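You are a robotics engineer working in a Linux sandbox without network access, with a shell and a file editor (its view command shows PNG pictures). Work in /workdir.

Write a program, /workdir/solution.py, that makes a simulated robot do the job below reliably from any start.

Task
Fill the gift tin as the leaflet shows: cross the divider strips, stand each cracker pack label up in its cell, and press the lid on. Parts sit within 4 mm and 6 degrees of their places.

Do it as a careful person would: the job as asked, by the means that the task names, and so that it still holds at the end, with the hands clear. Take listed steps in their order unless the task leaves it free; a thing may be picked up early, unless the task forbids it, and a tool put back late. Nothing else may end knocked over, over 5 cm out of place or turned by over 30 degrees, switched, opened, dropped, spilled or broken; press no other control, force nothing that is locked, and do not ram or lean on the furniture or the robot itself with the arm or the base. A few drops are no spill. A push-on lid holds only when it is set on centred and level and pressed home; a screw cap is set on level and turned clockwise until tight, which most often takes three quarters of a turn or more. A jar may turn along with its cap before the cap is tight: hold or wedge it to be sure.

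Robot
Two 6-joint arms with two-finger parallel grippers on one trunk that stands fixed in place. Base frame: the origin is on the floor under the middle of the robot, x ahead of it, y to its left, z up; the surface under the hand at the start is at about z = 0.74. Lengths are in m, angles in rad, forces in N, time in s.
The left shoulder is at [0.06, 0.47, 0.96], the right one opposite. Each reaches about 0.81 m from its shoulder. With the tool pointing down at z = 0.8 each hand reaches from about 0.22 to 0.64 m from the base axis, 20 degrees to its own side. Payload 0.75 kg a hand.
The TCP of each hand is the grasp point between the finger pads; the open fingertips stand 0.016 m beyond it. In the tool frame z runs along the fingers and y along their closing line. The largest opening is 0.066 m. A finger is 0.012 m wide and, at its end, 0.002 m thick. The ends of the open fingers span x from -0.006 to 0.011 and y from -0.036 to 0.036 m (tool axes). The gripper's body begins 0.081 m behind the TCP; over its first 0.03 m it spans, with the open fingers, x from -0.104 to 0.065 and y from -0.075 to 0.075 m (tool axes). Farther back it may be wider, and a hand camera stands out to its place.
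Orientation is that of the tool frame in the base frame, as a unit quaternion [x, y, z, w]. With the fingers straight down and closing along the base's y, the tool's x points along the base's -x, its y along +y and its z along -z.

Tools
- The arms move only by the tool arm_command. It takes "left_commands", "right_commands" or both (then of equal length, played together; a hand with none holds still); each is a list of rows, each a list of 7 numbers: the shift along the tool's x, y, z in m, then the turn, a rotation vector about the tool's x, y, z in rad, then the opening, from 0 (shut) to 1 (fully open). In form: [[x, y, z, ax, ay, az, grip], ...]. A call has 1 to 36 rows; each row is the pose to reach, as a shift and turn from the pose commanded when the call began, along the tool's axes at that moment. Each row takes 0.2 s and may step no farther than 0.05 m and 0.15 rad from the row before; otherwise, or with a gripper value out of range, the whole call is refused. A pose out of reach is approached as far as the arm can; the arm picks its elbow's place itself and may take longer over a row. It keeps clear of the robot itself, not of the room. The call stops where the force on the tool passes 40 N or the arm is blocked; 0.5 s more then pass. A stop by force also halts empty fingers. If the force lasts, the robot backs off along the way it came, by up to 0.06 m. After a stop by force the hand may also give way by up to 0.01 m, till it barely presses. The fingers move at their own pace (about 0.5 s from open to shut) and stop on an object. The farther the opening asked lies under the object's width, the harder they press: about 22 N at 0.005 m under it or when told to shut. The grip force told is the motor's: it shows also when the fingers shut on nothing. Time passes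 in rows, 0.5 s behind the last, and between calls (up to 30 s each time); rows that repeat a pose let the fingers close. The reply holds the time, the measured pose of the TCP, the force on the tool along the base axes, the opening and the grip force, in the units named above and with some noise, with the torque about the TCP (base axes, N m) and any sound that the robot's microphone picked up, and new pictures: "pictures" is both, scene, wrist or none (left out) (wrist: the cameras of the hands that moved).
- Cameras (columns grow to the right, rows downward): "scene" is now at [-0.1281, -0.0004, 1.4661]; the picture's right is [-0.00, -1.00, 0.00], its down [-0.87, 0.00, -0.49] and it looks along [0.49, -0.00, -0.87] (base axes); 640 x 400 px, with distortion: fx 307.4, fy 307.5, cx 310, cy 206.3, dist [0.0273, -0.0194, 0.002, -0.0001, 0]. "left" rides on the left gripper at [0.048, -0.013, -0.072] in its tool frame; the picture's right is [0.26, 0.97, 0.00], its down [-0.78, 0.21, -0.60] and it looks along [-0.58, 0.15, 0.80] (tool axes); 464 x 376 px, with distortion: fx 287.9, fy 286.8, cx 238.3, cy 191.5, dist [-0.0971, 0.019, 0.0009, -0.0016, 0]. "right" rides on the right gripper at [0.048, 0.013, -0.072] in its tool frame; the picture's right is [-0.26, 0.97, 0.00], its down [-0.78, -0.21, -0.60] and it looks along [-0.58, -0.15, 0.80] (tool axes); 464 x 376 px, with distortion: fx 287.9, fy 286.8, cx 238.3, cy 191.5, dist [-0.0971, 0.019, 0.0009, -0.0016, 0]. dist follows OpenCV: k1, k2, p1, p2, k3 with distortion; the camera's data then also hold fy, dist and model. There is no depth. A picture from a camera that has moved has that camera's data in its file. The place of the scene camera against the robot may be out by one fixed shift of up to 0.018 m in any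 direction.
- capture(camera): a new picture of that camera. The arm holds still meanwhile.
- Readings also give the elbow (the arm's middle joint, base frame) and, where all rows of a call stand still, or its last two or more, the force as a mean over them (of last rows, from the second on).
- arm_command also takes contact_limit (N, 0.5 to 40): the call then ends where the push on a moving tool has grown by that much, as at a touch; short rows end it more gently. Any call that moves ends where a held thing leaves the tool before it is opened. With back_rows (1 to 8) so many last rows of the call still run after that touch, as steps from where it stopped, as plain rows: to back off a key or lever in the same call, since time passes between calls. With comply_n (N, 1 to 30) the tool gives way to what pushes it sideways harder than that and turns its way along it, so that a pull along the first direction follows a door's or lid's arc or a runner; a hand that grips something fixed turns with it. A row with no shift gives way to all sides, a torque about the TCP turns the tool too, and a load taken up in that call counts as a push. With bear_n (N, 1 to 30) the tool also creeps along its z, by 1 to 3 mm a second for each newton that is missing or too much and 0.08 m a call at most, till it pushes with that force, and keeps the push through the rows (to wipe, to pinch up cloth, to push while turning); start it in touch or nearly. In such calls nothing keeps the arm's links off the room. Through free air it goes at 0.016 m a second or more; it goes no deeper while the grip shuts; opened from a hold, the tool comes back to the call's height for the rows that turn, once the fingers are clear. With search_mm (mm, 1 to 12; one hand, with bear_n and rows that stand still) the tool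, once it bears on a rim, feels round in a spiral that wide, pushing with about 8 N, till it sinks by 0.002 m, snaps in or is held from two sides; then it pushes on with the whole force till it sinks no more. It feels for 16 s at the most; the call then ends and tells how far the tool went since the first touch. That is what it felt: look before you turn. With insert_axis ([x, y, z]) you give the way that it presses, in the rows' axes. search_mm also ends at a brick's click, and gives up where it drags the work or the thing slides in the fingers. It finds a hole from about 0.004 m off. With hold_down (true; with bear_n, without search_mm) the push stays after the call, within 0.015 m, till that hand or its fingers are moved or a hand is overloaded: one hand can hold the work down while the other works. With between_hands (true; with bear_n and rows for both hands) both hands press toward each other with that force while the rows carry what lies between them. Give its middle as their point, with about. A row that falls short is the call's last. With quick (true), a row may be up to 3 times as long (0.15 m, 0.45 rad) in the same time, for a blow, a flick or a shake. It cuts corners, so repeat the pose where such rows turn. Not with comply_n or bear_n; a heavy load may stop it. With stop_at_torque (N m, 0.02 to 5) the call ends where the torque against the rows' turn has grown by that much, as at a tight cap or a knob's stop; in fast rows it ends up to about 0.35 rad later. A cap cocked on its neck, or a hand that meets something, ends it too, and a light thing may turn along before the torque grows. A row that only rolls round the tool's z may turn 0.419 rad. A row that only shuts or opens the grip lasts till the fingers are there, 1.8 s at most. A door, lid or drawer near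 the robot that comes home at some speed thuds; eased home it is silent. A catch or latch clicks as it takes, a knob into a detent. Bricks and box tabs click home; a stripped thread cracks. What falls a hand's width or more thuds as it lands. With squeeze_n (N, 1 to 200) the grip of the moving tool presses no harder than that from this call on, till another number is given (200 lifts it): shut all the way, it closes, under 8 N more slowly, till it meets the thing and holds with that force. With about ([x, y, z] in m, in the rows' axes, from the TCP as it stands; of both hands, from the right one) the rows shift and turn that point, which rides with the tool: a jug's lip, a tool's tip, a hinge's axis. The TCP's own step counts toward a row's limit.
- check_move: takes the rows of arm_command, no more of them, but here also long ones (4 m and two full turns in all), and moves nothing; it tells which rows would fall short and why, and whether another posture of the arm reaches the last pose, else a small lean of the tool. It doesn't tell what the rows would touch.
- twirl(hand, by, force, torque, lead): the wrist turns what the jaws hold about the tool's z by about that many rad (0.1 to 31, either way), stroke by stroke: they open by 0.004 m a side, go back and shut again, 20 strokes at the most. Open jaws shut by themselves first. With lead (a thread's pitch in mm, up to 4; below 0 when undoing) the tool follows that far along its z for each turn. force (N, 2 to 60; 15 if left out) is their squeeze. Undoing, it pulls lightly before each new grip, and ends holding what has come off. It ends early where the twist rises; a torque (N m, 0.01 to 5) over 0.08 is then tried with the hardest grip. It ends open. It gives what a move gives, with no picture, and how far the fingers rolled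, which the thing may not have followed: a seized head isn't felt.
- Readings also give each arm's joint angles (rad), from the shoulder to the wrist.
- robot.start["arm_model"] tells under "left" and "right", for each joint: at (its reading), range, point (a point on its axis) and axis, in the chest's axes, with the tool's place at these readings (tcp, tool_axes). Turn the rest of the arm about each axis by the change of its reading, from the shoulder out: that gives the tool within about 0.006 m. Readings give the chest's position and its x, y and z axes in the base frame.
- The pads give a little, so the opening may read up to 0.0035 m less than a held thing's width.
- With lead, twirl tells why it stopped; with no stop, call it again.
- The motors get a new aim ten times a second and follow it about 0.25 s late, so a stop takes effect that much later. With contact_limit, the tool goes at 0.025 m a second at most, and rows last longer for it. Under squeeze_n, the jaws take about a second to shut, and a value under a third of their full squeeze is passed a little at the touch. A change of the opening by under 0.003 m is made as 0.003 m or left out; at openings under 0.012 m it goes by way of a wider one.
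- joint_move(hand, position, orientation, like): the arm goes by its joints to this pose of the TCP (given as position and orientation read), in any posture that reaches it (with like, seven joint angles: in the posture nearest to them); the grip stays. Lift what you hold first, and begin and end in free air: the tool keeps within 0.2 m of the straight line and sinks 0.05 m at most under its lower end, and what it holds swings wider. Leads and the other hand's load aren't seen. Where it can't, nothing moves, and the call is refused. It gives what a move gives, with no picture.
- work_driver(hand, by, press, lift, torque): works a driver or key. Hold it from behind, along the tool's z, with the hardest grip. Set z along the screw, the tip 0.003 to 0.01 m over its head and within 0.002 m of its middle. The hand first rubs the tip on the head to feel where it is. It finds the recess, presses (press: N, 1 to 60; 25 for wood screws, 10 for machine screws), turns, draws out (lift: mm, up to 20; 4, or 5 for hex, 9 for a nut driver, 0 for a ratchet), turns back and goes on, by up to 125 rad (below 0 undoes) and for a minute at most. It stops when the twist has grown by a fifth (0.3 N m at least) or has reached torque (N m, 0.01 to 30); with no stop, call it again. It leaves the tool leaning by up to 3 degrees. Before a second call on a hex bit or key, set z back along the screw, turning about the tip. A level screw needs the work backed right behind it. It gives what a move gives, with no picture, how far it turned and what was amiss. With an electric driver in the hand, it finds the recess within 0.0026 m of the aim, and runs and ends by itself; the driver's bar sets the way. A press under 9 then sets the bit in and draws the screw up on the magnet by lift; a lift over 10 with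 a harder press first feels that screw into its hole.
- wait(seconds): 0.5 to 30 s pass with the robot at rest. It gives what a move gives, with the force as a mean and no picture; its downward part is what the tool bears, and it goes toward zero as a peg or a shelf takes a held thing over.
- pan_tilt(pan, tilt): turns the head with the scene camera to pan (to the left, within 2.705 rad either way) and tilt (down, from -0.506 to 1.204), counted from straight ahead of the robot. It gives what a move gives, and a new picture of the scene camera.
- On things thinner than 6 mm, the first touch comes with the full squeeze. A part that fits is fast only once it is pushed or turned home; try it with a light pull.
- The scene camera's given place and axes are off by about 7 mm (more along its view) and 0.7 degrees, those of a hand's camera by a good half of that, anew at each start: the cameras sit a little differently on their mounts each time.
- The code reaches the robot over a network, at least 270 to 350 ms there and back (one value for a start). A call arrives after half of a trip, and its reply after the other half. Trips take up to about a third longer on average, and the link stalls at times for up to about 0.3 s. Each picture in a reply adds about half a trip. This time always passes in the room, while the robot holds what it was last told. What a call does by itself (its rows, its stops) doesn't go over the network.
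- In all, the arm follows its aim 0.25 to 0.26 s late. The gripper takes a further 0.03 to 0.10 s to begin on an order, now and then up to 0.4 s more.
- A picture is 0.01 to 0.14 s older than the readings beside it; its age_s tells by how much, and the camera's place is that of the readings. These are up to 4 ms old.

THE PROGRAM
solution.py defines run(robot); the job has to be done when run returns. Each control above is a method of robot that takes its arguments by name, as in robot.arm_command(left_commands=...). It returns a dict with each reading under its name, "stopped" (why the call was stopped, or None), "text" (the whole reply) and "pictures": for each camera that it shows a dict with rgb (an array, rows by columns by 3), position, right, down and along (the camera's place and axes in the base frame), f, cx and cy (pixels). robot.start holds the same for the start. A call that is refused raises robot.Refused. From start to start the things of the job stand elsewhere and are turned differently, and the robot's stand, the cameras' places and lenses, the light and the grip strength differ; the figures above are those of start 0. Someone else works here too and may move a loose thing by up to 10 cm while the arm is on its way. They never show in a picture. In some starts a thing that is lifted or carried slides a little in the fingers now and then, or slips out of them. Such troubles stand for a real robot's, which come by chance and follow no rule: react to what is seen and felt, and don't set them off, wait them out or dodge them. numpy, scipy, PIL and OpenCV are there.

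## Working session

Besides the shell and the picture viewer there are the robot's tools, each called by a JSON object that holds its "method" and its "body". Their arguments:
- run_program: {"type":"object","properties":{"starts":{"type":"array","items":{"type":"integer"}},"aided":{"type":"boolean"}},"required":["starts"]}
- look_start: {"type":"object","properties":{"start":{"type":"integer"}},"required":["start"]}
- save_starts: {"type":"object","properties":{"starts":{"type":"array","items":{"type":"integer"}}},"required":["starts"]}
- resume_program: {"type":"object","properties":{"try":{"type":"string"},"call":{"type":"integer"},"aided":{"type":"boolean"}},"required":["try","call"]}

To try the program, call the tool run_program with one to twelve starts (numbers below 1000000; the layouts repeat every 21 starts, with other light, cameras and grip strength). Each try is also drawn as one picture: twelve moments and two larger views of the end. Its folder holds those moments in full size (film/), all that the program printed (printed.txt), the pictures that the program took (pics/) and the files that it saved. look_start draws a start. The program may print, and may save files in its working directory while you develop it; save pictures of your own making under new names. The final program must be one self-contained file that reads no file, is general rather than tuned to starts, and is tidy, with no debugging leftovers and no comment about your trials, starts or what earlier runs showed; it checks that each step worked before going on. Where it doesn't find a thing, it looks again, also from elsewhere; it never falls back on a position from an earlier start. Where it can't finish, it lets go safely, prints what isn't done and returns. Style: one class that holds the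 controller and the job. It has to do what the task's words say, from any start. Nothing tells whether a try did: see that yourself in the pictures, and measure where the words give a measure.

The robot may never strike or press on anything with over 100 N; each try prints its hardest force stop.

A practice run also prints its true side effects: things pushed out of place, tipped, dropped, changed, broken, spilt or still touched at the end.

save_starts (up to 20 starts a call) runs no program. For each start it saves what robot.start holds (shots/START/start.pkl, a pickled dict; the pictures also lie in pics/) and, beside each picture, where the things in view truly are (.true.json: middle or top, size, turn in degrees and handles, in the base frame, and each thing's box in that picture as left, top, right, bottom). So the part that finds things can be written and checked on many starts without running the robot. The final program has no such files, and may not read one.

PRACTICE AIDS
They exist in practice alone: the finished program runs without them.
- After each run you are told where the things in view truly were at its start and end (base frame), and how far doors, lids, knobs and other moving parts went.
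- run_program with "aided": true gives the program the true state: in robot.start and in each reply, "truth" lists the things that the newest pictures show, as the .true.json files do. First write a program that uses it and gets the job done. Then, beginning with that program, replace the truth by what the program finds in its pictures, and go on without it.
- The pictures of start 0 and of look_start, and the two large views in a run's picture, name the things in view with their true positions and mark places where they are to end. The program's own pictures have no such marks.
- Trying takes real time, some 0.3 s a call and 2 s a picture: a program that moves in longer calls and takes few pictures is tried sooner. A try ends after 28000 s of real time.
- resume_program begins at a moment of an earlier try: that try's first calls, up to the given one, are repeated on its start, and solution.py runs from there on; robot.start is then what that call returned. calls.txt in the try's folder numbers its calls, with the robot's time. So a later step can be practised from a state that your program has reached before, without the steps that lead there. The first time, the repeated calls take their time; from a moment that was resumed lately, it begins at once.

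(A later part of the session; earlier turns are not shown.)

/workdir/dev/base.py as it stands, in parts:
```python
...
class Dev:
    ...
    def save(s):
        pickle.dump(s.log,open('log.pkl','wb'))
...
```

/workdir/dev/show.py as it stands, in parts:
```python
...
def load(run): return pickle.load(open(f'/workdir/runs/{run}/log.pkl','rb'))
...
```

View /workdir/tmp/a.png

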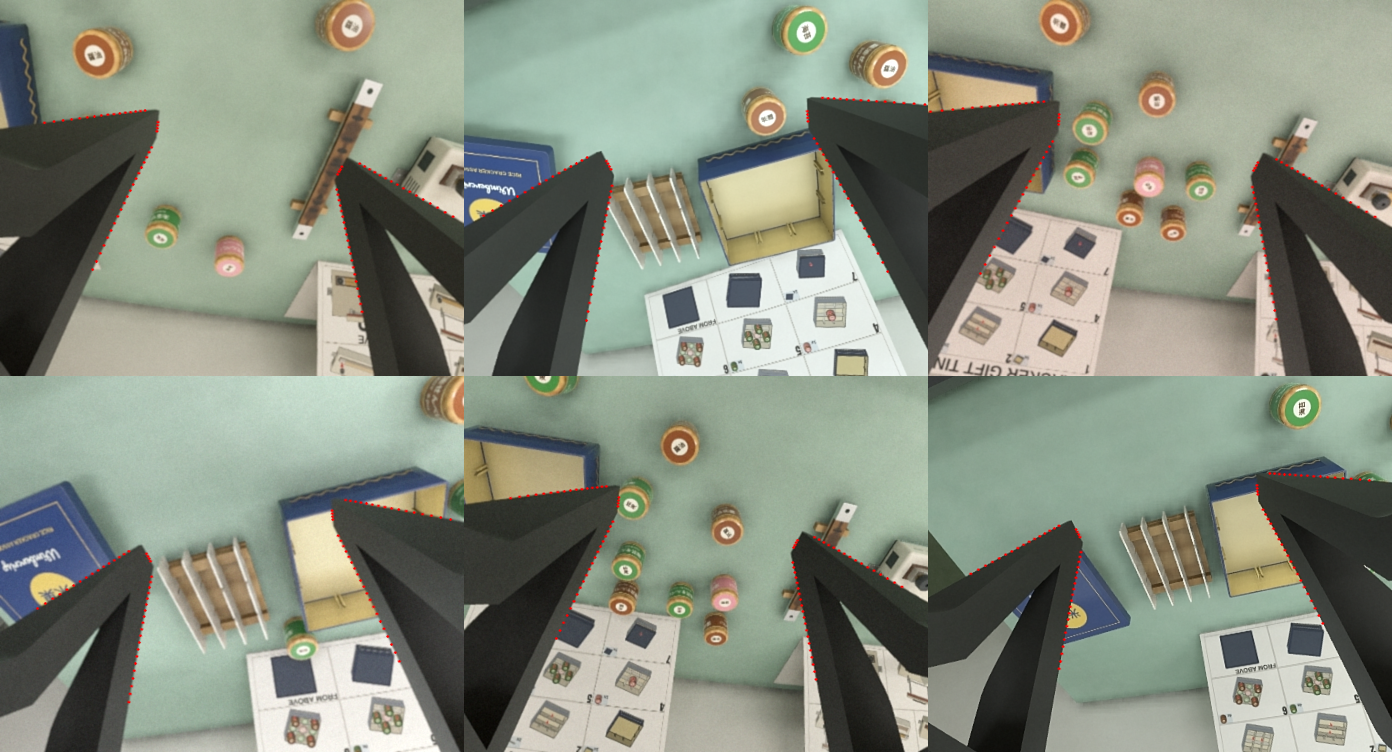

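```bash
cd /workdir; ls; ls dev tmp runs; cat dev/base.py; cat dev/vis.py
```

```text
dev
pics
runs
shots
solution.py
start0
tmp
dev:
base.py
e1.py
e2.py
e3.py
e4.py
show.py
vis.py

runs:
003_start2
004_start2
005_start2
006_start5
007_start1
007_start4
007_start6
008_start4
009_start4
010_start4

tmp:
a.png
an1.py
an2.py
an3.py
an4.py
b.png
fing.py
fingM.pkl
grip1.py
m0.png
m1.png
m2.png
mont.py
tin1.py
tin2.py
tinV.pkl
import pickle
import numpy as np
import cv2
from scipy.spatial.transform import Rotation as Ro

def unit(v):
    v=np.asarray(v,float); return v/np.linalg.norm(v)
def rv(v): return Ro.from_rotvec(v).as_matrix()
def Rz(a): return rv([0,0,a])
def Ry(a): return rv([0,a,0])
def Rx(a): return rv([a,0,0])
def vr(R): return Ro.from_matrix(R).as_rotvec()
DOWN=np.diag([-1.,1,-1])
SH={'left':np.array([.06,.47,.96]),'right':np.array([.06,-.47,.96])}
def tool(z,y):
    z=unit(z); y=np.asarray(y,float); y=unit(y-z*(y@z)); return np.column_stack([np.cross(y,z),y,z])
def ik(h,p,R):
    w=p-0.2*R[:,2]-SH[h]
    az=np.arctan2(w[1],w[0]); r=np.hypot(w[0],w[1]); d=np.hypot(r,w[2])
    a,b=0.3059,0.3
    if d>a+b: return None,d
    el=np.pi-np.arccos((a*a+b*b-d*d)/(2*a*b))
    up=np.arctan2(r,w[2])-np.arccos((a*a+d*d-b*b)/(2*a*d))
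    M=(Rz(az)@Ry(up+el)).T@R
    q5=np.arctan2(M[1,2],M[0,2]); q6=np.arccos(np.clip(M[2,2],-1,1))
    N=(Rz(q5)@Ry(q6)).T@M
    q7=np.arctan2(N[1,0],N[0,0])
    s=1 if h=='right' else -1
    return np.array([s*az,up-0.1974,0,el+0.1974,s*q5,q6,s*q7]),d

class Dev:
    def __init__(s,robot):
        s.r=robot; s.last=robot.start; s.log=[]; s.n=0
        s.cmd={h:s.pose(h) for h in SH}
        s.grip={h:min(1,s.last[h+'_opening']/0.066) for h in SH}
        s.rec('start',robot.start)
    def rec(s,tag,o,**kw):
        s.last=o
        s.log.append(dict(tag=tag,o=o,cmd={h:(s.cmd[h][0].copy(),s.cmd[h][1].copy()) for h in SH},**kw))
        return o
    def save(s):
        pickle.dump(s.log,open('log.pkl','wb'))
    def pose(s,h):
        return np.array(s.last[h+'_position'],float),Ro.from_quat(s.last[h+'_orientation']).as_matrix()
    def rows(s,h,p,R,grip,step,turn,n=None):
        p0,R0=s.cmd[h]
        d=R0.T@(p-p0); w=vr(R0.T@R)
        if n is None: n=max(1,int(np.ceil(max(np.linalg.norm(d)/step,np.linalg.norm(w)/turn))))
        return [[*(d*k/n),*(w*k/n),grip] for k in range(1,n+1)]
    def move(s,h,p=None,R=None,grip=None,step=0.04,turn=0.13,hold=0,tag='',pictures='none',**kw):
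        p=s.cmd[h][0] if p is None else np.array(p,float)
        R=s.cmd[h][1] if R is None else R
        if grip is not None: s.grip[h]=grip
        rows=s.rows(h,p,R,s.grip[h],step,turn)
        if len(rows)+hold>36:
            p0,R0=s.cmd[h]
            o=s.move(h,(p+p0)/2,R0@rv(vr(R0.T@R)/2),None,step,turn,0,tag,**kw)
            if o['stopped']: return o
            return s.move(h,p,R,None,step,turn,hold,tag,pictures,**kw)
        rows+=[rows[-1]]*hold
        rows=[[float(x) for x in r] for r in rows]
        a={h+'_commands':rows,**kw}
        if pictures!='none': a['pictures']=pictures
        o=s.r.arm_command(**a)
        s.cmd[h]=(p,R)
        s.rec(tag or 'move',o,h=h)
        pm,Rm=s.pose(h)
        if not tag.startswith("_"): print(f"{tag:10s} {h[0]} t={o['time']:.1f} cmd={np.round(p,4)} err={np.round((pm-p)*1000,1)} rot={np.round(np.degrees(vr(Rm@R.T)),1)} F={o[h+'_force']} op={o[h+'_opening']} gf={o[h+'_grasp_force']} stop={o['stopped']}")
        if 'out of reach' in o['text']: print('REACH',[l for l in o['text'].split('\n') if 'reach' in l])
        if o['stopped'] or 'out of reach' in o['text']: s.cmd[h]=s.pose(h)
        return o
    def cap(s,cam,tag=''):
        o=s.r.capture(camera=cam)
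        if 'left_position' not in o: o={**s.last,**o}
        return s.rec(tag or 'cap',o)
    def find(s,name):
        return [t for t in s.truth if name in t['name']]
def cam_tool(h,at,frm,upv):
    """tool pose whose camera lies at frm and looks at at; tool -x roughly along upv"""
    sg=1 if h=='right' else -1
    al=unit([-.576,-.153*sg,.803]); c=np.array([.048,.013*sg,-.072])
    A=tool(al,[1,0,0]); B=tool(np.array(at)-frm,-np.array(upv,float))
    R=B@A.T
    return np.array(frm)-R@c,R

def lean(h,p,y,dmax=0.585,extra=0):
    """tool pose at p, leaning outward from the shoulder just enough"""
    p=np.array(p,float); out=p-SH[h]; out[2]=0; out=unit(out)
    for a in np.arange(extra,1.5,0.02):
        z=out*np.sin(a)-np.array([0,0,1])*np.cos(a)
        if np.linalg.norm(p-0.2*z-SH[h])<dmax: break
    return p,tool(z,y)
import numpy as np, cv2
from scipy.spatial.transform import Rotation as Ro
from scipy.optimize import least_squares
def frame(R=None,p=(0,0,0)):
    T=np.eye(4)
    if R is not None: T[:3,:3]=R
    T[:3,3]=p; return T
def carry(T,P): return np.asarray(P)@T[:3,:3].T+T[:3,3]
def twist(x): return frame(Ro.from_rotvec(x[3:6]).as_matrix(),x[:3])
def untwist(T): return np.r_[T[:3,3],Ro.from_matrix(T[:3,:3]).as_rotvec()]
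inv=np.linalg.inv
class View:
    def __init__(s,pic):
        s.rgb=pic['rgb'].astype(np.float32)
        R=np.column_stack([pic['right'],pic['down'],pic['along']])
        s.pose=frame(Ro.from_matrix(R).as_matrix(),pic['position'])
        s.f=np.array([pic['f'],pic['fy']]); s.c=np.array([pic['cx'],pic['cy']]); s.dist=np.array(pic['dist'],float)
        s.K=np.array([[s.f[0],0,s.c[0]],[0,s.f[1],s.c[1]],[0,0,1]])
    def pixels(s,P):
        z=np.maximum(P[...,2],1e-3); x=P[...,0]/z; y=P[...,1]/z
        k1,k2,p1,p2,k3=s.dist; r=np.minimum(x*x+y*y,2.0); g=1+r*(k1+r*(k2+r*k3))
        return np.stack([x*g+2*p1*x*y+p2*(r+2*x*x),y*g+p1*(r+2*y*y)+2*p2*x*y],-1)*s.f+s.c
    def rays(s,uv):
        uv=np.asarray(uv,float); n=cv2.undistortPointsIter(uv.reshape(-1,1,2),s.K,s.dist,None,None,(3,30,1e-9)).reshape(uv.shape)
        return np.concatenate([n,np.ones(n.shape[:-1]+(1,))],-1)
    def inside(s,uv,m=2):
        h,w=s.rgb.shape[:2]; return (uv[...,0]>m)&(uv[...,1]>m)&(uv[...,0]<w-1-m)&(uv[...,1]<h-1-m)
def sample(img,uv):
    return cv2.remap(img,uv[...,0].astype(np.float32),uv[...,1].astype(np.float32),cv2.INTER_LINEAR,borderMode=cv2.BORDER_REPLICATE)
def draw(v,T,P,im=None,col=(255,0,0),sc=2):
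    if im is None: im=cv2.resize(v.rgb.astype(np.uint8),None,fx=sc,fy=sc,interpolation=cv2.INTER_CUBIC)
    Q=carry(T,P); uv=v.pixels(Q)
    for (u,w),q in zip(uv,Q):
        if q[2]>0.005 and abs(u)<2000 and abs(w)<2000: cv2.circle(im,(int(((u+.5)*sc-.5)*16),int(((w+.5)*sc-.5)*16)),12,col,-1,cv2.LINE_AA,4)
    return im
```

```bash
cd /workdir; cat dev/e4.py; cat dev/show.py; cat tmp/fing.py; cat tmp/tin1.py; cat tmp/tin2.py
```

```text
def fk(h,q):
    s=1 if h=='right' else -1
    R1=Rz(s*q[0]); e=SH[h]+R1@Ry(q[1]+0.1974)@np.array([0,0,0.3059])
    R3=R1@Ry(q[1]+q[2]); w=e+0.3*R3[:,2]; R=R3@Rz(s*q[3])@Ry(q[4])@Rz(s*q[5])
    return w+0.2*R[:,2],R
def run(robot):
    s=Dev(robot)
    try: go(s)
    finally: s.save()
def go(s):
    h='right'
    s.move(h,[0.35,-0.1,0.95],DOWN)
    p,R=np.array([0.35,-0.05,0.93]),DOWN
    o=s.r.joint_move(hand=h,position=p.tolist(),orientation=Ro.from_matrix(R).as_quat().tolist()); s.cmd[h]=(p,R); s.rec("jm",o)
    q0=np.delete(ik(h,p,R)[0],2)
    def jm(q,n,tag,hold=0,**kw):
        p,R=fk(h,q); d=np.linalg.norm(p-s.cmd[h][0])
        o=s.move(h,p,R,step=max(d,1e-4)/n*1.001,turn=.14,hold=hold,tag='_'+tag,**kw)
        return np.r_[(s.pose(h)[0]-p)*1000,(q-np.delete(o[h+'_joint angles'],2))*1000]
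    dq=np.array([1,1,-1,1,1,1])
    for n,hold,amp,kw in ((1,0,.025,{}),(1,3,.025,{}),(10,0,.025,{}),(10,3,.025,{}),(3,0,.025,dict(contact_limit=35))):
        A=[];B=[]
        for k in range(7):
            A.append(jm(q0+amp*dq,n,'+',hold,**kw)); B.append(jm(q0-amp*dq,n,'-',hold,**kw))
        for X in (A,B): print(n,hold,kw,np.mean(X,0).round(1).tolist(),np.std(X,0).round(1).tolist())
import pickle,sys,numpy as np,cv2
from PIL import Image
def load(run): return pickle.load(open(f'/workdir/runs/{run}/log.pkl','rb'))
def sheet(ims,cols,path,scale=1):
    if scale!=1: ims=[cv2.resize(i,None,fx=scale,fy=scale,interpolation=cv2.INTER_CUBIC if scale>1 else cv2.INTER_AREA) for i in ims]
    H=max(i.shape[0] for i in ims); W=max(i.shape[1] for i in ims)
    rows=-(-len(ims)//cols); out=np.zeros((rows*H,cols*W,3),np.uint8)
    for k,i in enumerate(ims):
        out[k//cols*H:k//cols*H+i.shape[0],k%cols*W:k%cols*W+i.shape[1]]=i
    Image.fromarray(out).save(path)
def pics(L):
    out=[]
    for e in L:
        for c,p in (e['o'].get('pictures') or {}).items():
            out.append((e['tag'],c,p,e))
    return out
if __name__=='__main__':
    P=pics(load(sys.argv[1]))
    idx=eval(sys.argv[2]) if len(sys.argv)>2 else range(len(P))
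    cols=int(sys.argv[3]) if len(sys.argv)>3 else 3
    sc=float(sys.argv[4]) if len(sys.argv)>4 else 1
    ims=[]
    for i in idx:
        t,c,p,e=P[i]; im=p['rgb'].copy(); cv2.putText(im,f'{i} {t}',(3,12),0,0.4,(255,0,0),1); ims.append(im)
    sheet(ims,cols,'/workdir/tmp/a.png',sc); print(len(P))
import sys; sys.path.insert(0,'dev'); sys.path.insert(0,'tmp')
from show import *
from vis import *
from scipy.ndimage import gaussian_filter1d as gf
from scipy.sparse import lil_matrix
np.set_printoptions(linewidth=200,suppress=True,precision=2)
def nominal(h):
    sg=1 if h=='right' else -1
    al=np.array([-.576,-.153*sg,.803]); al/=np.linalg.norm(al); r=np.array([-.2566*sg,.9665,0]); r-=al*(r@al); r/=np.linalg.norm(r)
    return frame(np.c_[r,np.cross(al,r),al],[.0483,.0129*sg,-.0724])
# lines in mm for the +y finger, y measured from the pad plane: (start,end)
M0=np.array([[[6.5,1.5,16],[19,15,-20]],   # outer edge, camera side
             [[6.5,0,16],[-2,0,16]],        # tip
             [[-2,0,16],[-16,1,-30]]],float) # inner edge, far side
NS=[16,4,20]
def model(M,w):
    X=[];D=[];S=[]
    for sg in (1,-1):
        for (a,b),n,pol in zip(M,NS,(-1,1,1)):
            t=np.linspace(.08,.95,n) if n>4 else np.linspace(.3,.7,n)
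            P=(a+(b-a)*t[:,None])/1000+[0,w/2,0]; P[:,1]*=sg; d=(b-a)*[1,sg,1]*pol*sg
            X.append(P); D.append(np.tile(d/np.linalg.norm(d),(n,1)))
    return np.vstack(X),np.vstack(D)
def match(v,T,M,reach):
    X,D=model(M,v.w)
    uv=v.pixels(carry(T,X)); t=v.pixels(carry(T,X+D*1e-3))-uv; t/=np.linalg.norm(t,axis=1)[:,None]; n=np.c_[t[:,1],-t[:,0]]*-1
    s=np.arange(-reach-4,reach+4.1,.5); G=uv[:,None]+s[None,:,None]*n[:,None]
    c=sample(v.rgb.max(2),G); r=gf(c,2,order=1)*4
    inner=np.roll(c,6,1); r=r*(inner<90)
    r[:,:8]=0; r[:,-8:]=0
    i=r.argmax(1); j=np.arange(len(i)); i=np.clip(i,1,len(s)-2); a,b,c2=r[j,i-1],r[j,i],r[j,i+1]
    off=s[i]+.25*(a-c2)/np.minimum(a-2*b+c2,-1e-6); q=uv+off[:,None]*n
    ok=v.inside(q,5)&(b>12)&(a>0)&(c2>0)
    return np.where(ok)[0],q[ok],n[ok]
SIG=np.array([.003]*3+[.006]*3)
def fit(v,M):
    x=v.x
    for reach in (28,20,10,5,3):
        idx,q,n=match(v,inv(v.N@twist(x)),M,reach); X=model(M,v.w)[0][idx]
        f=lambda x:np.r_[((v.pixels(carry(inv(v.N@twist(x)),X))-q)*n).sum(1),x/SIG*.5]
        r=least_squares(f,x,loss='cauchy',f_scale=max(.5,reach/6),x_scale=SIG); x=r.x
    v.x=x; return idx,q,n,np.median(np.abs(r.fun))
if __name__=='__main__':
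  V=[]
  for s in range(40):
    d=pickle.load(open(f'shots/{s}/start.pkl','rb'))
    for h in ('left','right'):
        v=View(d['pictures'][h]); v.w=d[h+'_opening']; v.N=nominal(h); v.x=np.zeros(6); v.h=h
        v.G=inv(frame(Ro.from_quat(d[h+'_orientation']).as_matrix(),d[h+'_position']))@v.pose; V.append(v)
  M=M0.copy()
  free=np.ones((3,2,3),bool); free[0,:,2]=False; free[2,:,2]=False; free[1,:,0]=False; free[1,:,1]=False; free[2,0,1]=False
  for it in range(4):
    Ms=[fit(v,M) for v in V]; good=[k for k,m in enumerate(Ms) if len(m[0])>50 and (m[3]<.6 or it<2)]
    nf=free.sum()
    def f(x):
        MM=M.copy(); MM[free]+=x[:nf]*1000; out=[]
        for i,k in enumerate(good):
            v=V[k]; m=Ms[k]; xx=v.x+x[nf+6*i:nf+6*i+6]
            out.append(np.r_[((v.pixels(carry(inv(v.N@twist(xx)),model(MM,v.w)[0][m[0]]))-m[1])*m[2]).sum(1),xx/SIG*.4])
        return np.concatenate(out+[x[:nf]/.005*.4])
    n=len(f(np.zeros(nf+6*len(good)))); S=lil_matrix((n,nf+6*len(good))); S[:,:nf]=1; o=0
    for i,k in enumerate(good): S[o:o+len(Ms[k][0])+6,nf+6*i:nf+6*i+6]=1; o+=len(Ms[k][0])+6
    r=least_squares(f,np.zeros(nf+6*len(good)),loss='soft_l1',f_scale=.5,jac_sparsity=S,x_scale='jac',max_nfev=25)
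    M[free]+=r.x[:nf]*1000
    for i,k in enumerate(good): V[k].x=V[k].x+r.x[nf+6*i:nf+6*i+6]
    print(len(good),np.median(np.abs(r.fun)),M.round(2).tolist())
  for h in ('left','right'):
    X=np.array([untwist((V[k].N@twist(V[k].x))@inv(frame(V[k].N[:3,:3],V[k].N[:3,3])))*0+np.r_[(V[k].N@twist(V[k].x))[:3,3]-V[k].N[:3,3],V[k].x[3:]] for k in good if V[k].h==h])*1000; print(h,X.mean(0),X.std(0))
    Gd=np.array([V[k].G[:3,3]-V[k].N[:3,3] for k in good if V[k].h==h])*1000; print(Gd.std(0),[np.corrcoef(X[:,i],Gd[:,i])[0,1].round(2) for i in range(3)])
  sheet([draw(v,inv(v.N@twist(v.x)),model(M,v.w)[0],sc=1) for v in V[:6]],3,'tmp/a.png')
  pickle.dump(M,open('tmp/fingM.pkl','wb'))
import sys; sys.path.insert(0,'dev')
from show import *
from base import Rz
from vis import *
from scipy.ndimage import gaussian_filter1d as gf
np.set_printoptions(linewidth=200,suppress=True,precision=2)
def model(d):
    b,zf,a,H=d; X=[];D=[];K=[]
    t=np.linspace(-.078,.078,27)
    for k in range(4):
        R=Rz(k*np.pi/2)
        tt=t[np.abs(np.abs(t)-.029)>.009]
        X.append(np.c_[tt*0+b,tt,tt*0+zf]@R.T); D.append(np.tile(R[:,1],(len(tt),1))); K+=[0]*len(tt)
        X.append(np.c_[t*0+a,t,t*0+H]@R.T); D.append(np.tile(R[:,1],(len(t),1))); K+=[1]*len(t)
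    return np.vstack(X),np.vstack(D),np.array(K)
def match(v,T,d,reach):
    X,D,K=model(d); eye=inv(T)[:3,3]
    uv=v.pixels(carry(T,X)); t=v.pixels(carry(T,X+D*1e-3))-uv; t/=np.linalg.norm(t,axis=1)[:,None]; n=np.c_[t[:,1],-t[:,0]]
    ok=v.inside(uv,4)&(carry(T,X)[:,2]>.02)
    hit=X+(eye-X)*((.064-X[:,2])/(eye[2]-X[:,2]))[:,None]
    ok&=(K==1)|(np.abs(hit[:,:2]).max(1)<.084)
    out=np.cross(D,[0,0,1]); ok&=(K==0)|((out@eye)<.080)
    s=np.arange(-reach-4,reach+4.1,.5); G=uv[:,None]+s[None,:,None]*n[:,None]
    c=sample(v.rgb[...,0]-v.rgb[...,2]*.7,G); fm=sample(v.fm,G)
    r=np.where((K==0)[:,None],gf(c,3,order=2)*12,gf(c,2,order=1)*4)
    r[fm>0.1]=0; r[:,:8]=0; r[:,-8:]=0
    i=r.argmax(1); j=np.arange(len(i)); i=np.clip(i,1,len(s)-2); a,b,c2=r[j,i-1],r[j,i],r[j,i+1]
    off=s[i]+.25*(a-c2)/np.minimum(a-2*b+c2,-1e-6)
    ok&=(b>12)&(a>0)&(c2>0)&(sample(v.fm,uv[None])[0]<.1)
    return np.where(ok)[0],(uv+off[:,None]*n)[ok],n[ok]
def fit(v,T,d):
    for reach in (30,20,10,5,3,3):
        idx,q,n=match(v,T,d,reach); X=model(d)[0][idx]
        f=lambda x:np.r_[((v.pixels(carry(T@twist(x),X))-q)*n).sum(1),x/[.01,.01,.01,.1,.1,.1]*.3]
        r=least_squares(f,np.zeros(6),loss='cauchy',f_scale=max(.4,reach/8),x_scale=[1,1,1,10,10,10]); T=T@twist(r.x)
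    return T,idx,q,n,np.median(np.abs(r.fun))
if __name__=='__main__':
  V=[]
  d=np.array([.0870,.002,.0875,.064])
  for run,ids,c,yaw in (('006_start5',range(3,16),(.378,-.005,.74),-3),('005_start2',[10],(.484,.036,.74),0)):
    P=pics(load(run)); W=frame(Rz(np.radians(yaw)),c)
    for i in ids:
        v=View(P[i][2]); g=cv2.GaussianBlur(v.rgb,(0,0),1); v.fm=cv2.dilate(cv2.morphologyEx(((g.max(2)<80)&(np.ptp(g,axis=2)<18)).astype(np.float32),cv2.MORPH_OPEN,np.ones((7,7))),np.ones((9,9)))
        v.W=W; v.T=inv(v.pose)@W; v.e=P[i][3]; V.append(v)
  for it in range(3):
    M=[]
    for v in V:
        v.T,idx,q,n,e=fit(v,v.T,d); M.append((idx,q,n)); v.err=e
    def f(x):
        dd=[x[0],x[1],d[2],d[3]]; X=model(dd)[0]
        return np.concatenate([((v.pixels(carry(v.T@twist(x[2+6*k:8+6*k]),X[m[0]]))-m[1])*m[2]).sum(1) for k,(v,m) in enumerate(zip(V,M))])
    r=least_squares(f,np.r_[d[:2],np.zeros(6*len(V))],loss='cauchy',f_scale=.4); d[:2]=r.x[:2]; print(d*1000,np.median(np.abs(r.fun)))
  ims=[]
  for v,m in zip(V,M):
    true=v.W@inv(v.T); o=v.e['o']; tool=frame(Ro.from_quat(o['right_orientation']).as_matrix(),o['right_position'])
    tt=true@inv(v.pose)@tool
    print(v.e['tag'],len(m[0]),round(v.err,2),'tcp err',(tt[:3,3]-tool[:3,3])*1000,'rot',np.degrees(untwist(tt@inv(tool))[3:]),'in tool',np.degrees(untwist(inv(tool)@tt)[3:]))
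    ims.append(draw(v,v.T,model(d)[0][m[0]],sc=1))
  sheet(ims[:12],4,'tmp/a.png',.8)
  pickle.dump((V,d),open('tmp/tinV.pkl','wb'))
import sys; sys.path.insert(0,'dev')
from show import *
from base import Rz
from vis import *
V,d=pickle.load(open('tmp/tinV.pkl','rb'))
def rect(v,T,o,ex,ey,xs,ys,res=.1,grid=5):
    x=np.arange(*xs,res); y=np.arange(*ys,res)[::-1]
    P=(np.array(o)+x[None,:,None]*np.array(ex)+y[:,None,None]*np.array(ey))/1000
    uv=v.pixels(carry(T,P)).astype(np.float32)
    im=np.clip(cv2.remap(v.rgb,uv[...,0],uv[...,1],cv2.INTER_CUBIC)*1.3,0,255).astype(np.uint8)
    for g in range(int(np.ceil(xs[0]/grid))*grid,int(xs[1]),grid):
        u=int(round((g-xs[0])/res)); im[::6,u]=(255,0,0); cv2.putText(im,str(g),(u+1,10),0,.35,(255,255,255))
    for g in range(int(np.ceil(ys[0]/grid))*grid,int(ys[1]),grid):
        u=len(y)-1-int(round((g-ys[0])/res)); im[u,::6]=(255,0,0); cv2.putText(im,str(g),(0,u-1),0,.35,(255,255,255))
    return im
if __name__=='__main__':
  ims=[]
  for v in V: print(np.round(inv(v.T)[:3,3]*1000))
  ims.append(rect(V[3],V[3].T,[0,0,64],[1,0,0],[0,1,0],(-98,-62),(-98,-58)))
  ims.append(rect(V[9],V[9].T,[0,0,64],[1,0,0],[0,1,0],(62,98),(-98,-58)))
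  ims.append(rect(V[13],V[13].T,[0,0,64],[1,0,0],[0,1,0],(-98,-62),(-98,-58)))
  ims.append(rect(V[4],V[4].T,[0,0,33],[1,0,0],[0,1,0],(-48,-12),(-98,-58)))
  for i,dep in ((4,83),(8,83)):
    v=V[i]
    if i==4:
        ims.append(rect(v,v.T,[dep,0,0],[0,1,0],[0,0,1],(-47,-11),(-2,42)))
        ims.append(rect(v,v.T,[0,-dep,0],[1,0,0],[0,0,1],(11,47),(-2,42)))
    else:
        ims.append(rect(v,v.T,[0,dep,0],[1,0,0],[0,0,1],(11,47),(-2,42)))
        ims.append(rect(V[6],V[6].T,[-dep,0,0],[0,1,0],[0,0,1],(11,47),(-2,42)))
  sheet(ims,4,'tmp/a.png')
```

View /workdir/start0/pics/000_scene.png

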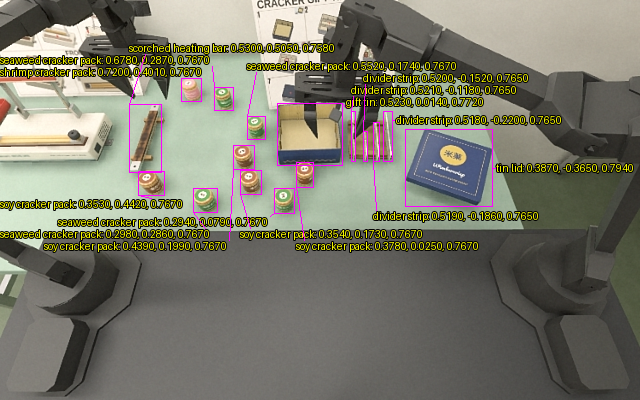

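```bash
cd /workdir; cat > tmp/lay.py <<'E'
import json,numpy as np,cv2
from PIL import Image
def truth(s):
    T={}
    out=[]
    for c in ('scene','left','right'):
        for t in json.load(open(f'shots/{s}/pics/000_{c}.true.json')) if isinstance(json.load(open(f'shots/{s}/pics/000_{c}.true.json')),list) else json.load(open(f'shots/{s}/pics/000_{c}.true.json'))['things']:
            if not any(u['name']==t['name'] and np.linalg.norm(np.subtract(u['centre'],t['centre']))<.004 for u in out): out.append(t)
    return out
if __name__=='__main__':
    print(open('shots/0/pics/000_scene.true.json').read()[:1500].replace('\n','').replace('  ',''))
    ims=[]
    K=330
    for s in range(21):
        im=np.full((250,400,3),255,np.uint8); px=lambda x,y:(int((0.6-y)*K),int((0.85-x)*K))
        for sy in (.47,-.47):
            cv2.circle(im,px(.06,sy),int(.585*K),(200,200,200),1)
        cv2.line(im,px(.17,.6),px(.17,-.6),(0,0,0))
        tr=truth(s)
        if s+21<40: tr+=[t for t in truth(s+21) if not any(u['name']==t['name'] and np.linalg.norm(np.subtract(u['centre'],t['centre']))<.01 for u in tr)]
        for t in tr:
            n=t['name']; c=t['centre']
            if 'pack' in n: cv2.circle(im,px(*c[:2]),int(.0245*K),(255,100,150) if 'shr' in n else (0,160,0) if 'sea' in n else (130,70,20),-1)
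            else:
                a=np.radians(t['yaw']); R=np.array([[np.cos(a),-np.sin(a)],[np.sin(a),np.cos(a)]])
                P=np.array([[1,1],[1,-1],[-1,-1],[-1,1]])*np.array(t['size'][:2])/2@R.T+c[:2]
                cv2.polylines(im,[np.array([px(*p) for p in P])],True,(200,150,0) if 'gift' in n else (0,0,255) if 'lid' in n else (80,80,80),1)
        cv2.putText(im,str(s),(5,245),0,.5,(0,0,0)); im[:,-1]=0; im[-1]=0
        ims.append(im)
    ims+=[ims[0]*0]*3
    Image.fromarray(np.vstack([np.hstack(ims[i:i+4]) for i in range(0,24,4)])).save('tmp/a.png')
E
python3 tmp/lay.py
```

```text
{"time_s": 0.0, "things": [{"name": "gift tin", "centre": [0.523, 0.014, 0.772], "size": [0.179, 0.179, 0.064], "yaw": -88.0, "tilt": 0, "foot_top_z": [0.74, 0.804], "box": [277, 103, 342, 165]}, {"name": "divider strip", "centre": [0.521, -0.118, 0.765], "size": [0.172, 0.034, 0.002], "yaw": -2.0, "tilt": 90, "foot_top_z": [0.748, 0.782], "box": [351, 111, 355, 161]}, {"name": "divider strip", "centre": [0.52, -0.152, 0.765], "size": [0.172, 0.034, 0.002], "yaw": -2.0, "tilt": 90, "foot_top_z": [0.748, 0.782], "box": [363, 131, 367, 161]}, {"name": "divider strip", "centre": [0.519, -0.186, 0.765], "size": [0.172, 0.034, 0.002], "yaw": -2.0, "tilt": 90, "foot_top_z": [0.748, 0.782], "box": [373, 122, 379, 161]}, {"name": "divider strip", "centre": [0.518, -0.22, 0.765], "size": [0.172, 0.034, 0.002], "yaw": -2.0, "tilt": 90, "foot_top_z": [0.748, 0.782], "box": [383, 111, 392, 161]}, {"name": "seaweed cracker pack", "centre": [0.294, 0.079, 0.767], "size": [0.049, 0.049, 0.054], "yaw": 13.0, "tilt": 0, "foot_top_z": [0.74, 0.794], "box": [274, 188, 294, 213]}, {"name": "soy cracker pack", "centre": [0.354, 0.173, 0.767], "size": [0.049, 0.049, 0.054], "yaw": 73.0, "tilt": 0,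 "foot_top_z": [0.74, 0.794], "box": [240, 170, 261, 194]}, {"name": "soy cracker pack", "centre": [0.353, 0.442, 0.767], "size": [0.049, 0.049, 0.054], "yaw": 82.0, "tilt": 0, "foot_top_z": [0.74, 0.794], "box": [138, 171, 164, 195]}, {"name": "soy cracker pack", "centre": [0.378, 0.025, 0.767], "size": 
```

View /workdir/tmp/a.png

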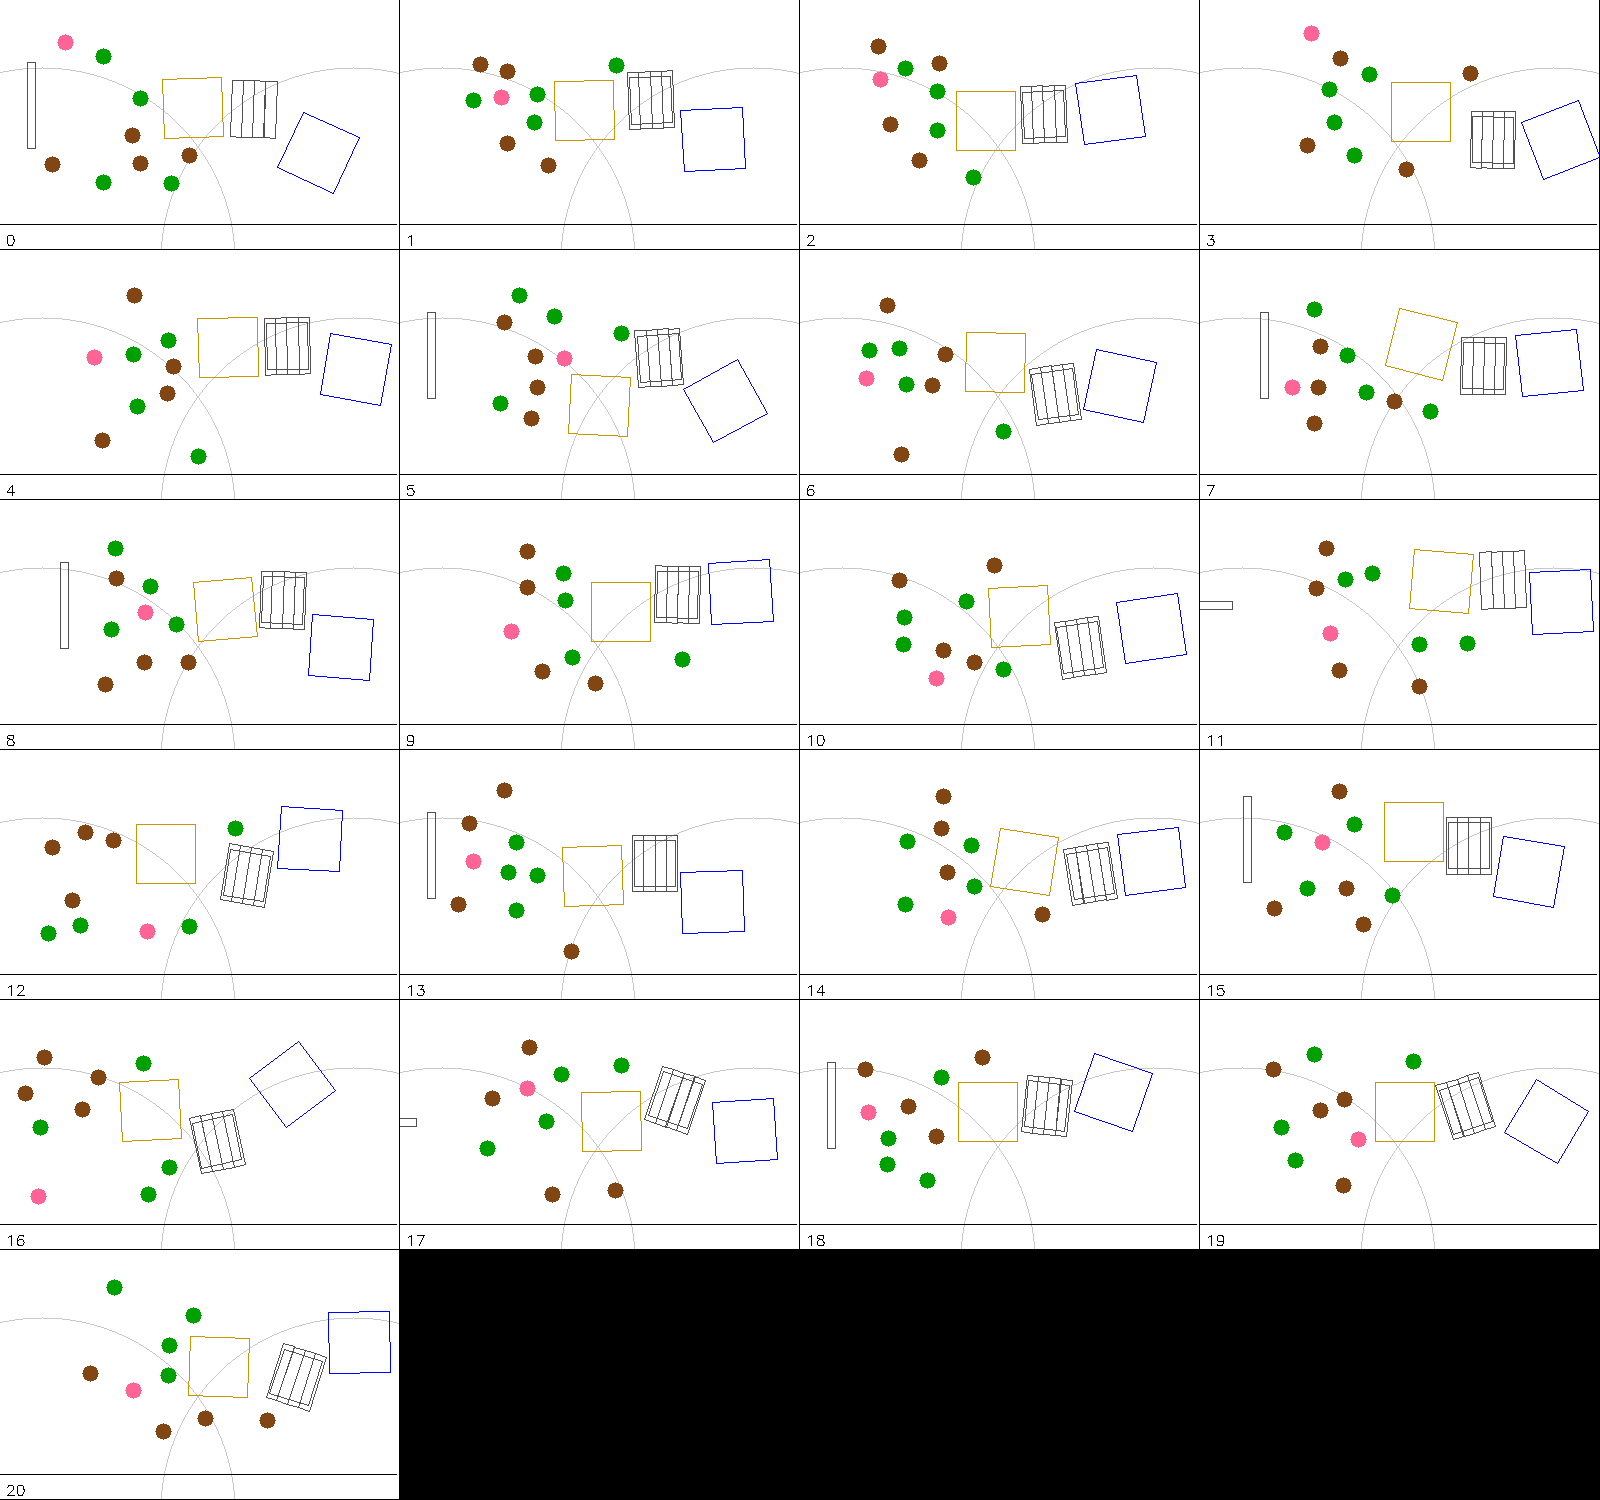

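```bash
cd /workdir; python3 dev/show.py 005_start2 "range(3,15)" 4 1
```

```text
15
```

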